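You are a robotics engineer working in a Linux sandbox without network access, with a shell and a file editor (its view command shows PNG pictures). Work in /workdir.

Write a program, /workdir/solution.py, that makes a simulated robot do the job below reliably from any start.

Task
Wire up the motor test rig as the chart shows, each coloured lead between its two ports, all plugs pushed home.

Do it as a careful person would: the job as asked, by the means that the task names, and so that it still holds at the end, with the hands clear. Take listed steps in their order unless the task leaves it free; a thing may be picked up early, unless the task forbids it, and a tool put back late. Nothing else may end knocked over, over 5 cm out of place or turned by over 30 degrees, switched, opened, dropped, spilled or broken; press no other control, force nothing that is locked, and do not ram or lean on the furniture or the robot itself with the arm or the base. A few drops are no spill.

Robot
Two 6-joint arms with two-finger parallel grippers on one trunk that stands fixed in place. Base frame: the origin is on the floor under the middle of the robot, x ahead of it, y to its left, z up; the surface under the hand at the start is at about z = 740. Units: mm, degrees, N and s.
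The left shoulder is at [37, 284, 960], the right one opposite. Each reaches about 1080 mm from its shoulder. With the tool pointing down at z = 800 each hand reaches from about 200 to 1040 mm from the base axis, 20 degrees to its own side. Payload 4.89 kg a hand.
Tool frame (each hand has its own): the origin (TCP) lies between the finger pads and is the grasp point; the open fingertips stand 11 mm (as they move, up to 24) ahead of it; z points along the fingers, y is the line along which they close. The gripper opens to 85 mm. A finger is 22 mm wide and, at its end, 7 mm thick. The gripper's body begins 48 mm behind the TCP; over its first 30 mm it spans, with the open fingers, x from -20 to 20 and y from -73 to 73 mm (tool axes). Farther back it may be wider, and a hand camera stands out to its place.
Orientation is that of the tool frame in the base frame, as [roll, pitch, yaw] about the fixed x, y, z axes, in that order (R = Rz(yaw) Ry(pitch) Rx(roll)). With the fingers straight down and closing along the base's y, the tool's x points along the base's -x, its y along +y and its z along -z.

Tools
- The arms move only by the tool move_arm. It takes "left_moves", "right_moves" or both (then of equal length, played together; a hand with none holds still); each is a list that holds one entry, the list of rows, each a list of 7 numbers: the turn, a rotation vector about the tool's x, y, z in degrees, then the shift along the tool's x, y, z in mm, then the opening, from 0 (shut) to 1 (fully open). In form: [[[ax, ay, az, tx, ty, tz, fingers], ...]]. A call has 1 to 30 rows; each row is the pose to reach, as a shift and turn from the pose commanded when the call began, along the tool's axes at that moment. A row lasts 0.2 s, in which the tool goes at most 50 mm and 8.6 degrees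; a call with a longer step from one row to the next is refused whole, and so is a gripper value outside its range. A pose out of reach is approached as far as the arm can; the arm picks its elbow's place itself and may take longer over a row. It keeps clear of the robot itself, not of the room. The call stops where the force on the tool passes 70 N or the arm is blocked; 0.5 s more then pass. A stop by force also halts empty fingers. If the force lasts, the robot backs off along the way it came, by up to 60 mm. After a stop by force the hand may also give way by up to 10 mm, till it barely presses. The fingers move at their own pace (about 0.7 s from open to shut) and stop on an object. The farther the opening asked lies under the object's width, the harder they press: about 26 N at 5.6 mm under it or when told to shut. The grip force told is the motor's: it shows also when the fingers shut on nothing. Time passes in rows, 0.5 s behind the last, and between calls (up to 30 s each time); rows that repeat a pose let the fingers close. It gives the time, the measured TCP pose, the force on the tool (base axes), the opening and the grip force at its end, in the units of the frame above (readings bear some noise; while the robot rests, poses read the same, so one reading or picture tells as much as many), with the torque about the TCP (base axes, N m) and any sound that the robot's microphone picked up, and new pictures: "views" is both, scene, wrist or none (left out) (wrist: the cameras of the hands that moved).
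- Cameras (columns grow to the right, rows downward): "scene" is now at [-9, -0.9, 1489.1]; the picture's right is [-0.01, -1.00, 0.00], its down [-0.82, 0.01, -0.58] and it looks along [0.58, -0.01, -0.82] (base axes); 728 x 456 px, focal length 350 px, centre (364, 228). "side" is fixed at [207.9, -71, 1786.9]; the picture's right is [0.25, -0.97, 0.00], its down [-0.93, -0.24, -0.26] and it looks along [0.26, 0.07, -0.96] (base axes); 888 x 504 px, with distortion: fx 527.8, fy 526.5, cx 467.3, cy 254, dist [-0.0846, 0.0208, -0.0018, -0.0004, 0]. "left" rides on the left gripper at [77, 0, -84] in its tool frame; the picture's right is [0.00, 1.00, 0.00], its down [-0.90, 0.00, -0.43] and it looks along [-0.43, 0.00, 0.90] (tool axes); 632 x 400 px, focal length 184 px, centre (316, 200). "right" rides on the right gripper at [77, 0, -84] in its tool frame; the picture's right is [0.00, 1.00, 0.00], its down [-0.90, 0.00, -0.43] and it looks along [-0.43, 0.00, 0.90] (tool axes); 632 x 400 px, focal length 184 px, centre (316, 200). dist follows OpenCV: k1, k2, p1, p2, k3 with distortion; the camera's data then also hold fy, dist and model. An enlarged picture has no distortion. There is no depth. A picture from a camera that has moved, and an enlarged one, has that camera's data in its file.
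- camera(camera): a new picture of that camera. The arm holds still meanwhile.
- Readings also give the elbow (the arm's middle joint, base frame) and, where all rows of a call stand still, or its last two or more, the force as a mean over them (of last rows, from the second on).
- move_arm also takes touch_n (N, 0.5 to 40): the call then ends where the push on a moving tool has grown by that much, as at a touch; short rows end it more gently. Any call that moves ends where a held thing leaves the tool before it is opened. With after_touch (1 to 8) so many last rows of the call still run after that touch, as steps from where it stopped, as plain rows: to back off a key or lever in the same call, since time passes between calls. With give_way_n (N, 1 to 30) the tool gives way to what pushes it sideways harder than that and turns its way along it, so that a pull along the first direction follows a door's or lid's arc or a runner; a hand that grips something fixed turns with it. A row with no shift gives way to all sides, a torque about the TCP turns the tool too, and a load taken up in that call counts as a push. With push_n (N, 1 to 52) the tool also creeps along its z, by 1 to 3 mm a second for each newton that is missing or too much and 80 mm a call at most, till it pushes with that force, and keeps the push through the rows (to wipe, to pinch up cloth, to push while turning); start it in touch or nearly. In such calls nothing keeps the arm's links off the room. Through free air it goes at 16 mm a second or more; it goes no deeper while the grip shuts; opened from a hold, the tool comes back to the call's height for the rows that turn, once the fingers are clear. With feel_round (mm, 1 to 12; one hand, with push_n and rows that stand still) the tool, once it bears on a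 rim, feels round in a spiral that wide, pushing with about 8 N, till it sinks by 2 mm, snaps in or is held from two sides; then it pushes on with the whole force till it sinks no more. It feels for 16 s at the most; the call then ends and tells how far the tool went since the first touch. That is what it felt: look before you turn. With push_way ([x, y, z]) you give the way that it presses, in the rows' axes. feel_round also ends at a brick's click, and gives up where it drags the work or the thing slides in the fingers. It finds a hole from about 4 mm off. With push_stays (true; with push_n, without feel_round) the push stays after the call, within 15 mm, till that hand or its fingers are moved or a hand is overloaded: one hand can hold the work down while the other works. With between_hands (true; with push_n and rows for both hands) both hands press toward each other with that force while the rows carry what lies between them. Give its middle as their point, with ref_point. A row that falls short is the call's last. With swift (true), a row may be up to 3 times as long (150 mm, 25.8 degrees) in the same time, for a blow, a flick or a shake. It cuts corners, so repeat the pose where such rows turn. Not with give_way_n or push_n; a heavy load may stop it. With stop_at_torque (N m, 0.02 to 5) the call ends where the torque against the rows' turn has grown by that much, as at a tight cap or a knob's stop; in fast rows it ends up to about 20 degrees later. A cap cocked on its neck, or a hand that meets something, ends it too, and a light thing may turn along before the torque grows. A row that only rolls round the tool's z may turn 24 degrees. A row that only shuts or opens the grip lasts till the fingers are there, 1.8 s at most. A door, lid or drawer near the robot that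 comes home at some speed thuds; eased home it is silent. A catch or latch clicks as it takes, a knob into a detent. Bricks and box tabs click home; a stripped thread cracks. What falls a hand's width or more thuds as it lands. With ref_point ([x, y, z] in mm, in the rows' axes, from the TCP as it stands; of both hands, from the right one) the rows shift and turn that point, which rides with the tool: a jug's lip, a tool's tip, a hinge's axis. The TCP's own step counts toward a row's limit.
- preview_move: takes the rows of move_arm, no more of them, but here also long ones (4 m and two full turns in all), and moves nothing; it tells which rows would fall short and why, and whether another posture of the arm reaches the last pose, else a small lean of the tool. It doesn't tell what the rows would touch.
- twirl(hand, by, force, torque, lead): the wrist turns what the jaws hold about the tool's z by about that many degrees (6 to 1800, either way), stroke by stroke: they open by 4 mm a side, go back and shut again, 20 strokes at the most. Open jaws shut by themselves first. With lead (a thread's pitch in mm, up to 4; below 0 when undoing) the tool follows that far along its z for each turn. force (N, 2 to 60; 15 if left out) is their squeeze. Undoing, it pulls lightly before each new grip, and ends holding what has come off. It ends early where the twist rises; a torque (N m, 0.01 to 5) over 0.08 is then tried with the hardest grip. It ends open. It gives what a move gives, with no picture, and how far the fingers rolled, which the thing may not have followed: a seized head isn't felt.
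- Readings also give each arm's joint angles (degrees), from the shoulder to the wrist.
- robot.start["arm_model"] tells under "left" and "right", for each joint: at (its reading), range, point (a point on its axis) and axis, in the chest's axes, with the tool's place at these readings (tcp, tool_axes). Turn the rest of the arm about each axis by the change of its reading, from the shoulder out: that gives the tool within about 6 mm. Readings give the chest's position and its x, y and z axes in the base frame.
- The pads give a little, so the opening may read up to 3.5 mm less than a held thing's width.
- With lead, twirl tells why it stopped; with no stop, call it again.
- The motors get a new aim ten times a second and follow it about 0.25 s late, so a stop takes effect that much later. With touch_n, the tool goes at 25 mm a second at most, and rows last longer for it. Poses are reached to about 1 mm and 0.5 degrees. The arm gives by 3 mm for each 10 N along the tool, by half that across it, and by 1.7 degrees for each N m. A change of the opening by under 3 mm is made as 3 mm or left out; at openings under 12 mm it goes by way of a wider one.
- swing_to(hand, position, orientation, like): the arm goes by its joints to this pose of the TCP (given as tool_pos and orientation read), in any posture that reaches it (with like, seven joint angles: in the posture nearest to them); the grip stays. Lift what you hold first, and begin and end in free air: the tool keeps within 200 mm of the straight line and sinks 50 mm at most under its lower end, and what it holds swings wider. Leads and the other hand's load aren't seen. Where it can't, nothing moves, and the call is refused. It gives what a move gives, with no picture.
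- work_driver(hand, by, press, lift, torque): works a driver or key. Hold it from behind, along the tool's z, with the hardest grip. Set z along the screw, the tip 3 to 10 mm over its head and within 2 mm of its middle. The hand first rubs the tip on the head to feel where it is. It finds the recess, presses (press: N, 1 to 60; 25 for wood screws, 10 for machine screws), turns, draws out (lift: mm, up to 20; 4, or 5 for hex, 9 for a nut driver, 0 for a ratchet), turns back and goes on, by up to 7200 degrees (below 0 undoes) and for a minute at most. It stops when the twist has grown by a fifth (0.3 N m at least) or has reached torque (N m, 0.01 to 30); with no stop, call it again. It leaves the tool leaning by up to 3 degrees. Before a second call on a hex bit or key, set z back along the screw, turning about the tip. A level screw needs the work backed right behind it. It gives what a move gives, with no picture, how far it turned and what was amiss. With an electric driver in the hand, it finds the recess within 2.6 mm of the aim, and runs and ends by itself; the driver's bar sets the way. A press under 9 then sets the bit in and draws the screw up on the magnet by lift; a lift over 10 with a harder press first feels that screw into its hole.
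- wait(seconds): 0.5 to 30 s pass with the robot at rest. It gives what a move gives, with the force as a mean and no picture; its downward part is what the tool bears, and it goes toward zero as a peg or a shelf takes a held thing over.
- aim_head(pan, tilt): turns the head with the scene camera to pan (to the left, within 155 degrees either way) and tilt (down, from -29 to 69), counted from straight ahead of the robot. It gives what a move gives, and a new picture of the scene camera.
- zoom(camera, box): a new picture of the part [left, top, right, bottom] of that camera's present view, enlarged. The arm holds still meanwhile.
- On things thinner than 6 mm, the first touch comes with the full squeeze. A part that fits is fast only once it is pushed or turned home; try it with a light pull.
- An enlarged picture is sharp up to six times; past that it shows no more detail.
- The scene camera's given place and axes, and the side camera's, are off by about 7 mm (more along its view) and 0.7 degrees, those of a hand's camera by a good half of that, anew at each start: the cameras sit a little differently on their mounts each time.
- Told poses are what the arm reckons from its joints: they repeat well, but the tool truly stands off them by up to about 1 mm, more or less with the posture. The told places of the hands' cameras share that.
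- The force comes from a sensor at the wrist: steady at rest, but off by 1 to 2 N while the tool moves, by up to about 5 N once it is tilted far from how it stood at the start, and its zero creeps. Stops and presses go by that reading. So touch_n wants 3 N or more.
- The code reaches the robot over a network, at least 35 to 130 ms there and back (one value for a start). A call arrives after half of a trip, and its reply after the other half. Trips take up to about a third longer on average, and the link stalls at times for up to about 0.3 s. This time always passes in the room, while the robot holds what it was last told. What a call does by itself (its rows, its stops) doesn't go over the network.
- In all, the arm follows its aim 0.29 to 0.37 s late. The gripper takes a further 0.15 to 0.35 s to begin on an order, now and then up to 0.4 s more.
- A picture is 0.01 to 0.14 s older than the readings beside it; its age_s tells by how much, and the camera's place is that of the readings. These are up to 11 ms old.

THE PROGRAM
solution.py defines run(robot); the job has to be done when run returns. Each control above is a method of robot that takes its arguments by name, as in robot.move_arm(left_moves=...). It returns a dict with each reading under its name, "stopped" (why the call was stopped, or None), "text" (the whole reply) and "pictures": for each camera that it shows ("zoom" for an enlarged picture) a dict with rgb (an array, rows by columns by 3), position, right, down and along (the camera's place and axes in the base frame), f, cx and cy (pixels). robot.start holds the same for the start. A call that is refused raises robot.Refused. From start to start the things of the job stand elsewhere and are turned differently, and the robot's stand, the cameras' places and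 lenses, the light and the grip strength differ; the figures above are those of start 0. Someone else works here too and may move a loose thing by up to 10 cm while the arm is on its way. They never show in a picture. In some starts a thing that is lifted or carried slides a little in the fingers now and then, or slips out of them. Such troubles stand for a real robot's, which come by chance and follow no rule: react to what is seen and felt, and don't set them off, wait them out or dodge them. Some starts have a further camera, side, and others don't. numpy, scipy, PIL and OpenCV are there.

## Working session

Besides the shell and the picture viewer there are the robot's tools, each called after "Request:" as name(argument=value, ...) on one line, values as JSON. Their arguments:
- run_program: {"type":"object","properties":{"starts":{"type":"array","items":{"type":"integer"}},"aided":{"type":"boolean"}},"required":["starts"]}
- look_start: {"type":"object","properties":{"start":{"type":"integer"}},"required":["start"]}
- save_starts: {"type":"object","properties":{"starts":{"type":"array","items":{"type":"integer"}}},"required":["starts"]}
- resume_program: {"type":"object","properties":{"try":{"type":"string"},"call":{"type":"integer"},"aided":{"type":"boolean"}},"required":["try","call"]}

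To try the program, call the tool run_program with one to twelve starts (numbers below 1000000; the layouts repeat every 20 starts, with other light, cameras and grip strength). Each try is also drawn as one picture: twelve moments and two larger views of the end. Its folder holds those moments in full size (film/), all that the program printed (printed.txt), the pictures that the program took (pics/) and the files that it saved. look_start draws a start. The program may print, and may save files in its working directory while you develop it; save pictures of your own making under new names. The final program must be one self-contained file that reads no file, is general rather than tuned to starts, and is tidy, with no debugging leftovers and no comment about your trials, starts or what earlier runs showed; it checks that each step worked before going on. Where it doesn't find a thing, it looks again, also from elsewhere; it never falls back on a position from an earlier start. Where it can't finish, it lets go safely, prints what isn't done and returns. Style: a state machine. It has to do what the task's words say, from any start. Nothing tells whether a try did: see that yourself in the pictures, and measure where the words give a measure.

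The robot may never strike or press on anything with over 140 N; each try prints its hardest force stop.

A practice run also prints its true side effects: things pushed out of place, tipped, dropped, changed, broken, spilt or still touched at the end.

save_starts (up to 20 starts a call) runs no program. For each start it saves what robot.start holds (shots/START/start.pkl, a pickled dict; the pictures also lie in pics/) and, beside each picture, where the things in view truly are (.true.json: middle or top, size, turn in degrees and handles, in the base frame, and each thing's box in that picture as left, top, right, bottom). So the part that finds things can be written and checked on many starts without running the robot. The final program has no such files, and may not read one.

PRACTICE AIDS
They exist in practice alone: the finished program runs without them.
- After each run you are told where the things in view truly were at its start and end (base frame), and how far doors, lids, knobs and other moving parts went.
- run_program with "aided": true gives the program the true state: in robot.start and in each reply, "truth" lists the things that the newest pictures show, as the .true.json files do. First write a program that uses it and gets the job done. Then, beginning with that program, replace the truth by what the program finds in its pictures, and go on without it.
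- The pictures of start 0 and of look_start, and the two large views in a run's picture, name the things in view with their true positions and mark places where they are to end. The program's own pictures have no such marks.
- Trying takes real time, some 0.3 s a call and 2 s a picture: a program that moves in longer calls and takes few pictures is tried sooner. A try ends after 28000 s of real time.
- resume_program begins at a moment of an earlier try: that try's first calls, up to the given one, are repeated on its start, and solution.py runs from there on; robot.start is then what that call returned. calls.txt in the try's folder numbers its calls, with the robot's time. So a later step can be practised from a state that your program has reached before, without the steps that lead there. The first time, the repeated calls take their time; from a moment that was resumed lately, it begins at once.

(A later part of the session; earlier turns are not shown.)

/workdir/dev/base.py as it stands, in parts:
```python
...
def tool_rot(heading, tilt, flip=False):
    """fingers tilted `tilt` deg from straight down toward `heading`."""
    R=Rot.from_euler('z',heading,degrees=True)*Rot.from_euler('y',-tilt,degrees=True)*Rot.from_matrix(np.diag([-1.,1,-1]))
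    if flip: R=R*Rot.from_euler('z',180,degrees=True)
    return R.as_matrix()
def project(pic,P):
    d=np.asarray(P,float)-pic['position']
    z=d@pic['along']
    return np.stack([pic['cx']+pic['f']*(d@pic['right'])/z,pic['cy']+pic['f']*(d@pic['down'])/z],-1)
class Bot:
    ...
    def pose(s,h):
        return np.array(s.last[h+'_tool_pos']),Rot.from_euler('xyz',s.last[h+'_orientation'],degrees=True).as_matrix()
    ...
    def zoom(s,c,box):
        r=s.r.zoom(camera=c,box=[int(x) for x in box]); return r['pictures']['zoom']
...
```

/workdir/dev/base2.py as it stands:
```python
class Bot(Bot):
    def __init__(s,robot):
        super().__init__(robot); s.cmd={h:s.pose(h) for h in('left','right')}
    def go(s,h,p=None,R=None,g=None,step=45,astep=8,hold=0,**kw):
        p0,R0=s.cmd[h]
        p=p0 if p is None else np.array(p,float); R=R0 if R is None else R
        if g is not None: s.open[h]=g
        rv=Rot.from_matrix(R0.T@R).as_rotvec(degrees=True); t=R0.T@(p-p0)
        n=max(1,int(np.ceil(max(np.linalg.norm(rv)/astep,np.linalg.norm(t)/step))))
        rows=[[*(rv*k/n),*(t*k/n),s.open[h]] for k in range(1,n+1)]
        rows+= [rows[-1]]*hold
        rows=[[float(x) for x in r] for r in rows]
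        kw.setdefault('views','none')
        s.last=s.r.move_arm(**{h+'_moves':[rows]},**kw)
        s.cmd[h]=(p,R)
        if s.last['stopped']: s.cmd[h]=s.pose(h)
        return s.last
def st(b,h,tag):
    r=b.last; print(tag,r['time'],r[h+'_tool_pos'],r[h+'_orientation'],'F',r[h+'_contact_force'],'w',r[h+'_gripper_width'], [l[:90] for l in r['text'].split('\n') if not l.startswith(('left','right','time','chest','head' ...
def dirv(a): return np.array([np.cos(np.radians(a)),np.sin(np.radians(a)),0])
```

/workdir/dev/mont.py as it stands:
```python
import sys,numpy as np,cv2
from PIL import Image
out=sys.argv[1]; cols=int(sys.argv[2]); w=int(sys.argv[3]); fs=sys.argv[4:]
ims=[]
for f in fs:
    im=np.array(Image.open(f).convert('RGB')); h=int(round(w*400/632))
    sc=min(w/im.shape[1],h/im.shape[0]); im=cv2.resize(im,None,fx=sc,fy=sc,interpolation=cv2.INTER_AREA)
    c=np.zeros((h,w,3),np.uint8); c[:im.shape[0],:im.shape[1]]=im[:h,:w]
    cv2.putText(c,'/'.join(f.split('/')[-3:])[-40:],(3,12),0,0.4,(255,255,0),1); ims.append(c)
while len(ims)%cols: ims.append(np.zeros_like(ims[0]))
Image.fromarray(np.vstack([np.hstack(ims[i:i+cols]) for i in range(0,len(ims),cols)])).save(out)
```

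Request:
run_program(starts=[7], aided=true)

```text
start 7: the program ran to its end; ended at 98 s after 51 calls; force stops 0; side effects: none; picture: runs/008_start7/film.png
truly, at the start (base frame, mm): yellow test lead middle [520.0, -80.0, 743.0]; yellow plug middle [614.0, -40.0, 747.0], turned -81.0 degrees; yellow plug middle [622.0, -89.0, 747.0], turned -81.0 degrees; red test lead middle [546.0, 338.0, 743.0]; red plug middle [649.0, 332.0, 747.0], turned -107.0 degrees; red plug middle [634.0, 284.0, 747.0], turned -107.0 degrees; green test lead middle [571.0, -192.0, 743.0]; green plug middle [673.0, -188.0, 747.0], turned -102.0 degrees; green plug middle [663.0, -237.0, 747.0], turned -102.0 degrees; blue test lead middle [544.0, 189.0, 743.0]; blue plug middle [646.0, 199.0, 747.0], turned -99.0 degrees; blue plug middle [638.0, 150.0, 747.0], turned -99.0 degrees; white test lead middle [544.0, 29.0, 743.0]; white plug middle [637.0, 71.0, 747.0], turned -80.0 degrees; white plug middle [646.0, 22.0, 747.0], turned -80.0 degrees; motor test rig middle [781.0, 44.0, 830.0], turned -81.0 degrees
truly, at the end (base frame, mm): yellow test lead middle [520.0, -81.0, 743.0]; yellow plug middle [615.0, -41.0, 747.0], turned -78.0 degrees; yellow plug middle [622.0, -89.0, 747.0], turned -81.0 degrees; red test lead middle [546.0, 338.0, 743.0]; red plug middle [649.0, 332.0, 747.0], turned -107.0 degrees; red plug middle [634.0, 284.0, 747.0], turned -107.0 degrees; green test lead middle [571.0, -192.0, 743.0]; green plug middle [673.0, -188.0, 747.0], turned -102.0 degrees; green plug middle [663.0, -237.0, 747.0], turned -102.0 degrees; blue test lead middle [651.0, -68.0, 767.0]; blue plug middle [740.0, -124.0, 782.0], turned -82.0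 degrees; blue plug middle [718.0, 14.0, 782.0], turned -81.0 degrees; white test lead middle [616.0, -119.0, 757.0]; white plug middle [612.0, 22.0, 748.0], turned -21.0 degrees; white plug middle [746.0, -164.0, 782.0], turned -81.0 degrees
[180.0, 15.0, -170.0] F [0.3, -0.9, 1.7] w 13.7 []
touch 16.6 [728.6, -167.0, 804.9] [179.9, 15.2, -171.0] F [2.8, -1.1, 0.1] w 13.7 ['stopped in row 6 (right hand): the force on the tool changed by as much as was asked; the ']
depth 5.023432788005477
push 19.1 [737.8, -165.1, 805.0] [180.0, 14.2, -171.0] F [-17.9, -6.1, 4.0] w 13.7 ['heard: snap']
depth 14.407391005057118
[(array([   1., -116.]), 748.0, 59.0, 85), (array([-200.,  -12.]), 782.0, 0.0, 90)]
at 30.3 [602.8, 17.1, 777.6] [-179.5, 15.6, -171.0] F [2.0, -1.9, 14.6] w 25.9 []
shut 31.7 [601.4, 16.1, 777.3] [-179.7, 15.4, -171.0] F [-3.7, -6.0, 18.0] w 0.0 []
touch 39.7 [726.8, -75.5, 813.0] [-179.9, 14.9, -171.1] F [0.4, -0.8, 0.8] w 0.0 []
depth 18.824398601289687
push 41.6 [727.3, -75.6, 813.4] [-179.8, 14.0, -171.1] F [-3.7, -1.7, 2.2] w 0.0 ['stopped in row 6 (right hand): the force on the tool changed by as much as was asked; the ']
depth 19.302599325083232
[(array([174., -54.]), 747.0, -18.0, 90), (array([127., -70.]), 747.0, -18.0, 90)]
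at 52.7 [629.1, 151.6, 768.8] [179.7, 15.8, 171.2] F [-0.6, -1.2, 1.3] w 25.9 []
shut 54.4 [629.1, 151.6, 768.7] [179.7, 15.8, 171.2] F [-0.2, -0.9, 1.5] w 13.7 []
touch 61.8 [701.6, 10.7, 803.8] [179.8, 16.0, -170.8] F [3.3, -0.3, -0.1] w 13.7 ['stopped in row 6 (right hand): the force on the tool changed by as much as was asked; the ']
depth 5.597064314566122
push 64.2 [709.7, 12.4, 804.2] [-180.0, 15.1, -170.8] F [-17.2, -6.3, 3.9] w 13.7 ['heard: snap']
depth 13.863278463955155
[(array([117., -73.]), 747.0, 45.0, 90), (array([-20., -12.]), 782.0, 0.0, 90)]
at 75.9 [629.1, 132.2, 769.6] [-180.0, 15.0, -126.2] F [0.7, -0.8, 1.1] w 25.6 []
shut 77.3 [629.0, 132.2, 769.4] [-180.0, 15.0, -126.2] F [0.7, -0.8, 1.0] w 13.7 []
touch 85.9 [716.4, -125.7, 804.4] [-179.8, 14.9, -171.0] F [-0.4, -0.7, 0.3] w 13.7 ['stopped in row 6 (right hand): the force on the tool changed by as much as was asked; the ']
depth -0.23002572385566233
feel 90.6 [726.3, -125.7, 805.9] [-179.4, 12.4, -171.9] F [-1.8, -0.9, 0.3] w 13.7 ['the right tool went since the first touch: [9.7, -0.2, 0.7]', 'stopped in row 3 (right hand): it sank and bears again, or is held from two sides; the com']
push 93.0 [732.5, -124.9, 804.7] [-179.3, 11.8, -171.9] F [-0.2, -1.1, -1.1] w 13.7 ['heard: snap', 'stopped in row 8 (right hand): the force on the tool changed by as much as was asked; the ']
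depth 15.796904131758263
[(array([-160.,  -12.]), 782.0, -1.0, 90), (array([-20., -12.]), 782.0, 0.0, 90)]
```

```bash
cd /workdir/runs/008_start7; python3 ../../dev/mont.py ../../out/m.png 3 530 s0.png s1.png s2.png s3.png s4.png; cat printed.txt
```

```text
[(array([ 49., -83.]), 747.0, 1.0, 90), (array([ -1., -82.]), 747.0, 1.0, 90)]
at 7.2 [636.8, 20.7, 769.9] [180.0, 15.0, -170.0] F [0.7, -1.0, 1.7] w 25.2 []
shut 8.6 [636.8, 20.7, 769.8] [180.0, 15.0, -170.0] F [0.3, -0.9, 1.7] w 13.7 []
touch 16.6 [728.6, -167.0, 804.9] [179.9, 15.2, -171.0] F [2.8, -1.1, 0.1] w 13.7 ['stopped in row 6 (right hand): the force on the tool changed by as much as was asked; the ']
depth 5.023432788005477
push 19.1 [737.8, -165.1, 805.0] [180.0, 14.2, -171.0] F [-17.9, -6.1, 4.0] w 13.7 ['heard: snap']
depth 14.407391005057118
[(array([   1., -116.]), 748.0, 59.0, 85), (array([-200.,  -12.]), 782.0, 0.0, 90)]
at 30.3 [602.8, 17.1, 777.6] [-179.5, 15.6, -171.0] F [2.0, -1.9, 14.6] w 25.9 []
shut 31.7 [601.4, 16.1, 777.3] [-179.7, 15.4, -171.0] F [-3.7, -6.0, 18.0] w 0.0 []
touch 39.7 [726.8, -75.5, 813.0] [-179.9, 14.9, -171.1] F [0.4, -0.8, 0.8] w 0.0 []
depth 18.824398601289687
push 41.6 [727.3, -75.6, 813.4] [-179.8, 14.0, -171.1] F [-3.7, -1.7, 2.2] w 0.0 ['stopped in row 6 (right hand): the force on the tool changed by as much as was asked; the ']
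depth 19.302599325083232
[(array([174., -54.]), 747.0, -18.0, 90), (array([127., -70.]), 747.0, -18.0, 90)]
at 52.7 [629.1, 151.6, 768.8] [179.7, 15.8, 171.2] F [-0.6, -1.2, 1.3] w 25.9 []
shut 54.4 [629.1, 151.6, 768.7] [179.7, 15.8, 171.2] F [-0.2, -0.9, 1.5] w 13.7 []
touch 61.8 [701.6, 10.7, 803.8] [179.8, 16.0, -170.8] F [3.3, -0.3, -0.1] w 13.7 ['stopped in row 6 (right hand): the force on the tool changed by as much as was asked; the ']
depth 5.597064314566122
push 64.2 [709.7, 12.4, 804.2] [-180.0, 15.1, -170.8] F [-17.2, -6.3, 3.9] w 13.7 ['heard: snap']
depth 13.863278463955155
[(array([117., -73.]), 747.0, 45.0, 90), (array([-20., -12.]), 782.0, 0.0, 90)]
at 75.9 [629.1, 132.2, 769.6] [-180.0, 15.0, -126.2] F [0.7, -0.8, 1.1] w 25.6 []
shut 77.3 [629.0, 132.2, 769.4] [-180.0, 15.0, -126.2] F [0.7, -0.8, 1.0] w 13.7 []
touch 85.9 [716.4, -125.7, 804.4] [-179.8, 14.9, -171.0] F [-0.4, -0.7, 0.3] w 13.7 ['stopped in row 6 (right hand): the force on the tool changed by as much as was asked; the ']
depth -0.23002572385566233
feel 90.6 [726.3, -125.7, 805.9] [-179.4, 12.4, -171.9] F [-1.8, -0.9, 0.3] w 13.7 ['the right tool went since the first touch: [9.7, -0.2, 0.7]', 'stopped in row 3 (right hand): it sank and bears again, or is held from two sides; the com']
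push 93.0 [732.5, -124.9, 804.7] [-179.3, 11.8, -171.9] F [-0.2, -1.1, -1.1] w 13.7 ['heard: snap', 'stopped in row 8 (right hand): the force on the tool changed by as much as was asked; the ']
depth 15.796904131758263
[(array([-160.,  -12.]), 782.0, -1.0, 90), (array([-20., -12.]), 782.0, 0.0, 90)]
```

View /workdir/out/m.png

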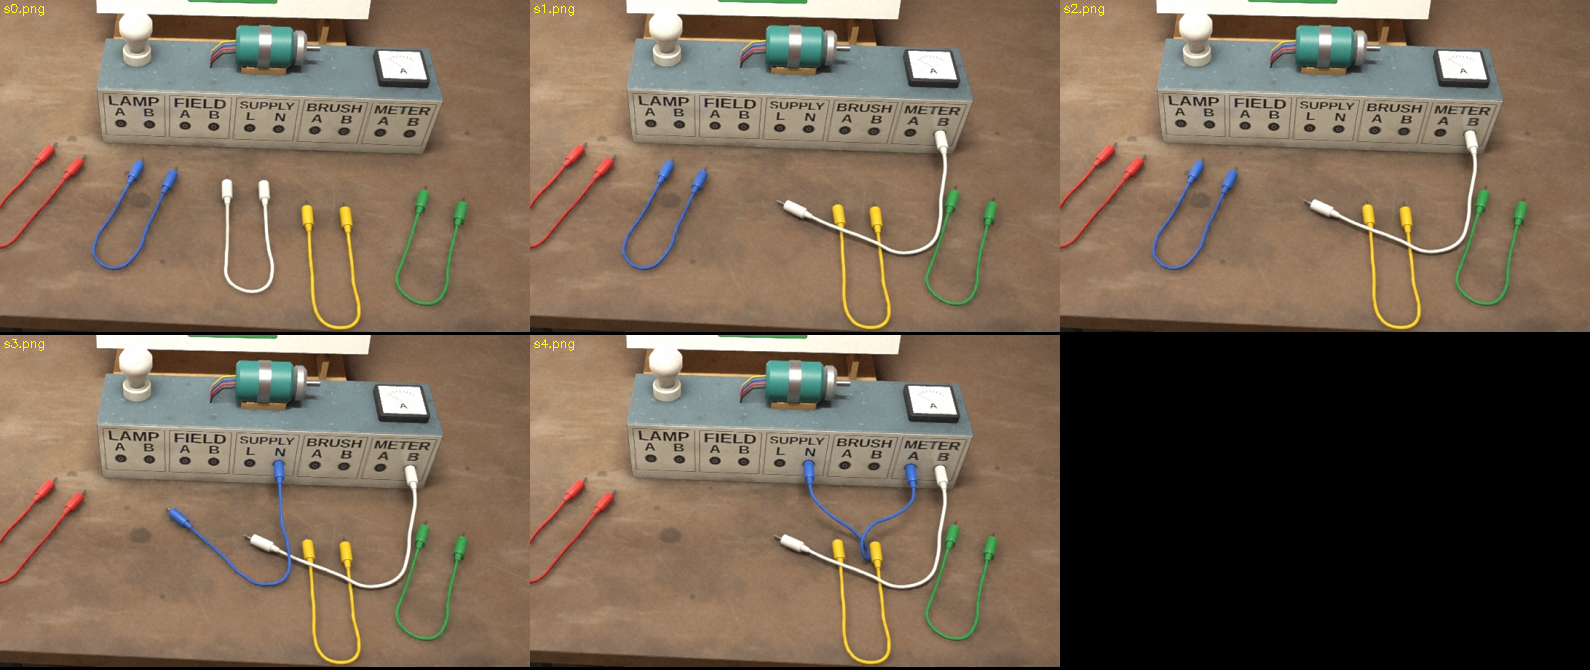

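```bash
cd /workdir; cat dev/base.py dev/base2.py > solution.py; cat >> solution.py <<'EOF'
def zbox(pic,P,W,H):
    u=project(pic,P); lo,hi=u.min(0),u.max(0); c=(lo+hi)/2; w=max(hi[0]-lo[0],(hi[1]-lo[1])*W/H,W/6); w=min(w,W-1); h=w*H/W
    l=np.clip(c[0]-w/2,0,W-w); t=np.clip(c[1]-h/2,0,H-h)
    return [int(l),int(t),int(l+w),int(t+h)]
def run(robot):
    b=Bot(robot); D={}
    def keep(k,pic,h=None,r=None):
        pic=dict(pic)
        if h: pic['tool']=b.pose(h)
        if r: pic['truth']=r['truth']
        D[k]=pic
    park={'left':[380,350,1180],'right':[380,-350,1180]}
    for h in park: b.go(h,park[h],tool_rot(0,0)); st(b,h,'park'); print(b.last[h+'_joint angles'])
    r=robot.aim_head(pan=0,tilt=50); sc=r['pictures']['scene']; keep('scene',sc,r=r)
    rig=[o for o in r['truth'] if 'rig' in o['name']]
    if not rig: rig=[o for k in (robot.start['truth'],) for o in k if 'rig' in o['name']]
    r=robot.zoom(camera='scene',box=zbox(sc,np.array([[x,y,740] for x in (380,850) for y in(-430,520)]),728,456)); keep('table',r['pictures']['zoom'],r=r)
    rig+=[o for o in r['truth'] if 'rig' in o['name']]
    if rig:
        rig=rig[0]; hd0=rig['yaw']+90; n=dirv(hd0); s=dirv(hd0+90); c=np.array([*rig['centre'][:2],782.])-55*n
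        r2=robot.zoom(camera='scene',box=zbox(sc,np.array([c+a*s+d*n+[0,0,z] for a in(-380,380) for d in(130,330) for z in(50,260)]),728,456)); keep('chart',r2['pictures']['zoom'],r=r2)
        for h,sg in (('left',1),('right',-1)):
            for k,(yaw,tilt,up,back,ss) in enumerate(((0,10,210,140,60*sg),(35,30,150,180,60*sg),(-35,30,150,180,60*sg))):
                R=tool_rot(hd0+yaw,tilt); cam=c+ss*s-back*dirv(hd0+yaw)+[0,0,up]
                b.go(h,cam-R@[77,0,-84.],R); st(b,h,'cal')
                keep(f'{h}{k}',b.zoom(h,[126,20,506,260]),h)
            for col in (('red','white') if sg>0 else ('green','yellow','blue')):
                o=[o for o in r['truth'] if o['name']==col+' plug'][0]; hd=o['yaw']+90
                if abs(hd)>60: hd=0
                R=tool_rot(hd,15); G=np.array(o['centre'])-4*dirv(hd)-R@[0,0,22.]
                b.go(h,G+[0,0,140],R,g=0.3); b.go(h,G+[0,0,60],R)
                rr=robot.zoom(camera=h,box=[166,70,466,260]); keep('hover_'+col,rr['pictures']['zoom'],h,rr)
                b.go(h,G+[0,0,140],R)
            b.go(h,park[h],tool_rot(0,0))
    else: print('no rig')
    pickle.dump(D,open('data.pkl','wb'))
EOF
```

```text
(no output)
```

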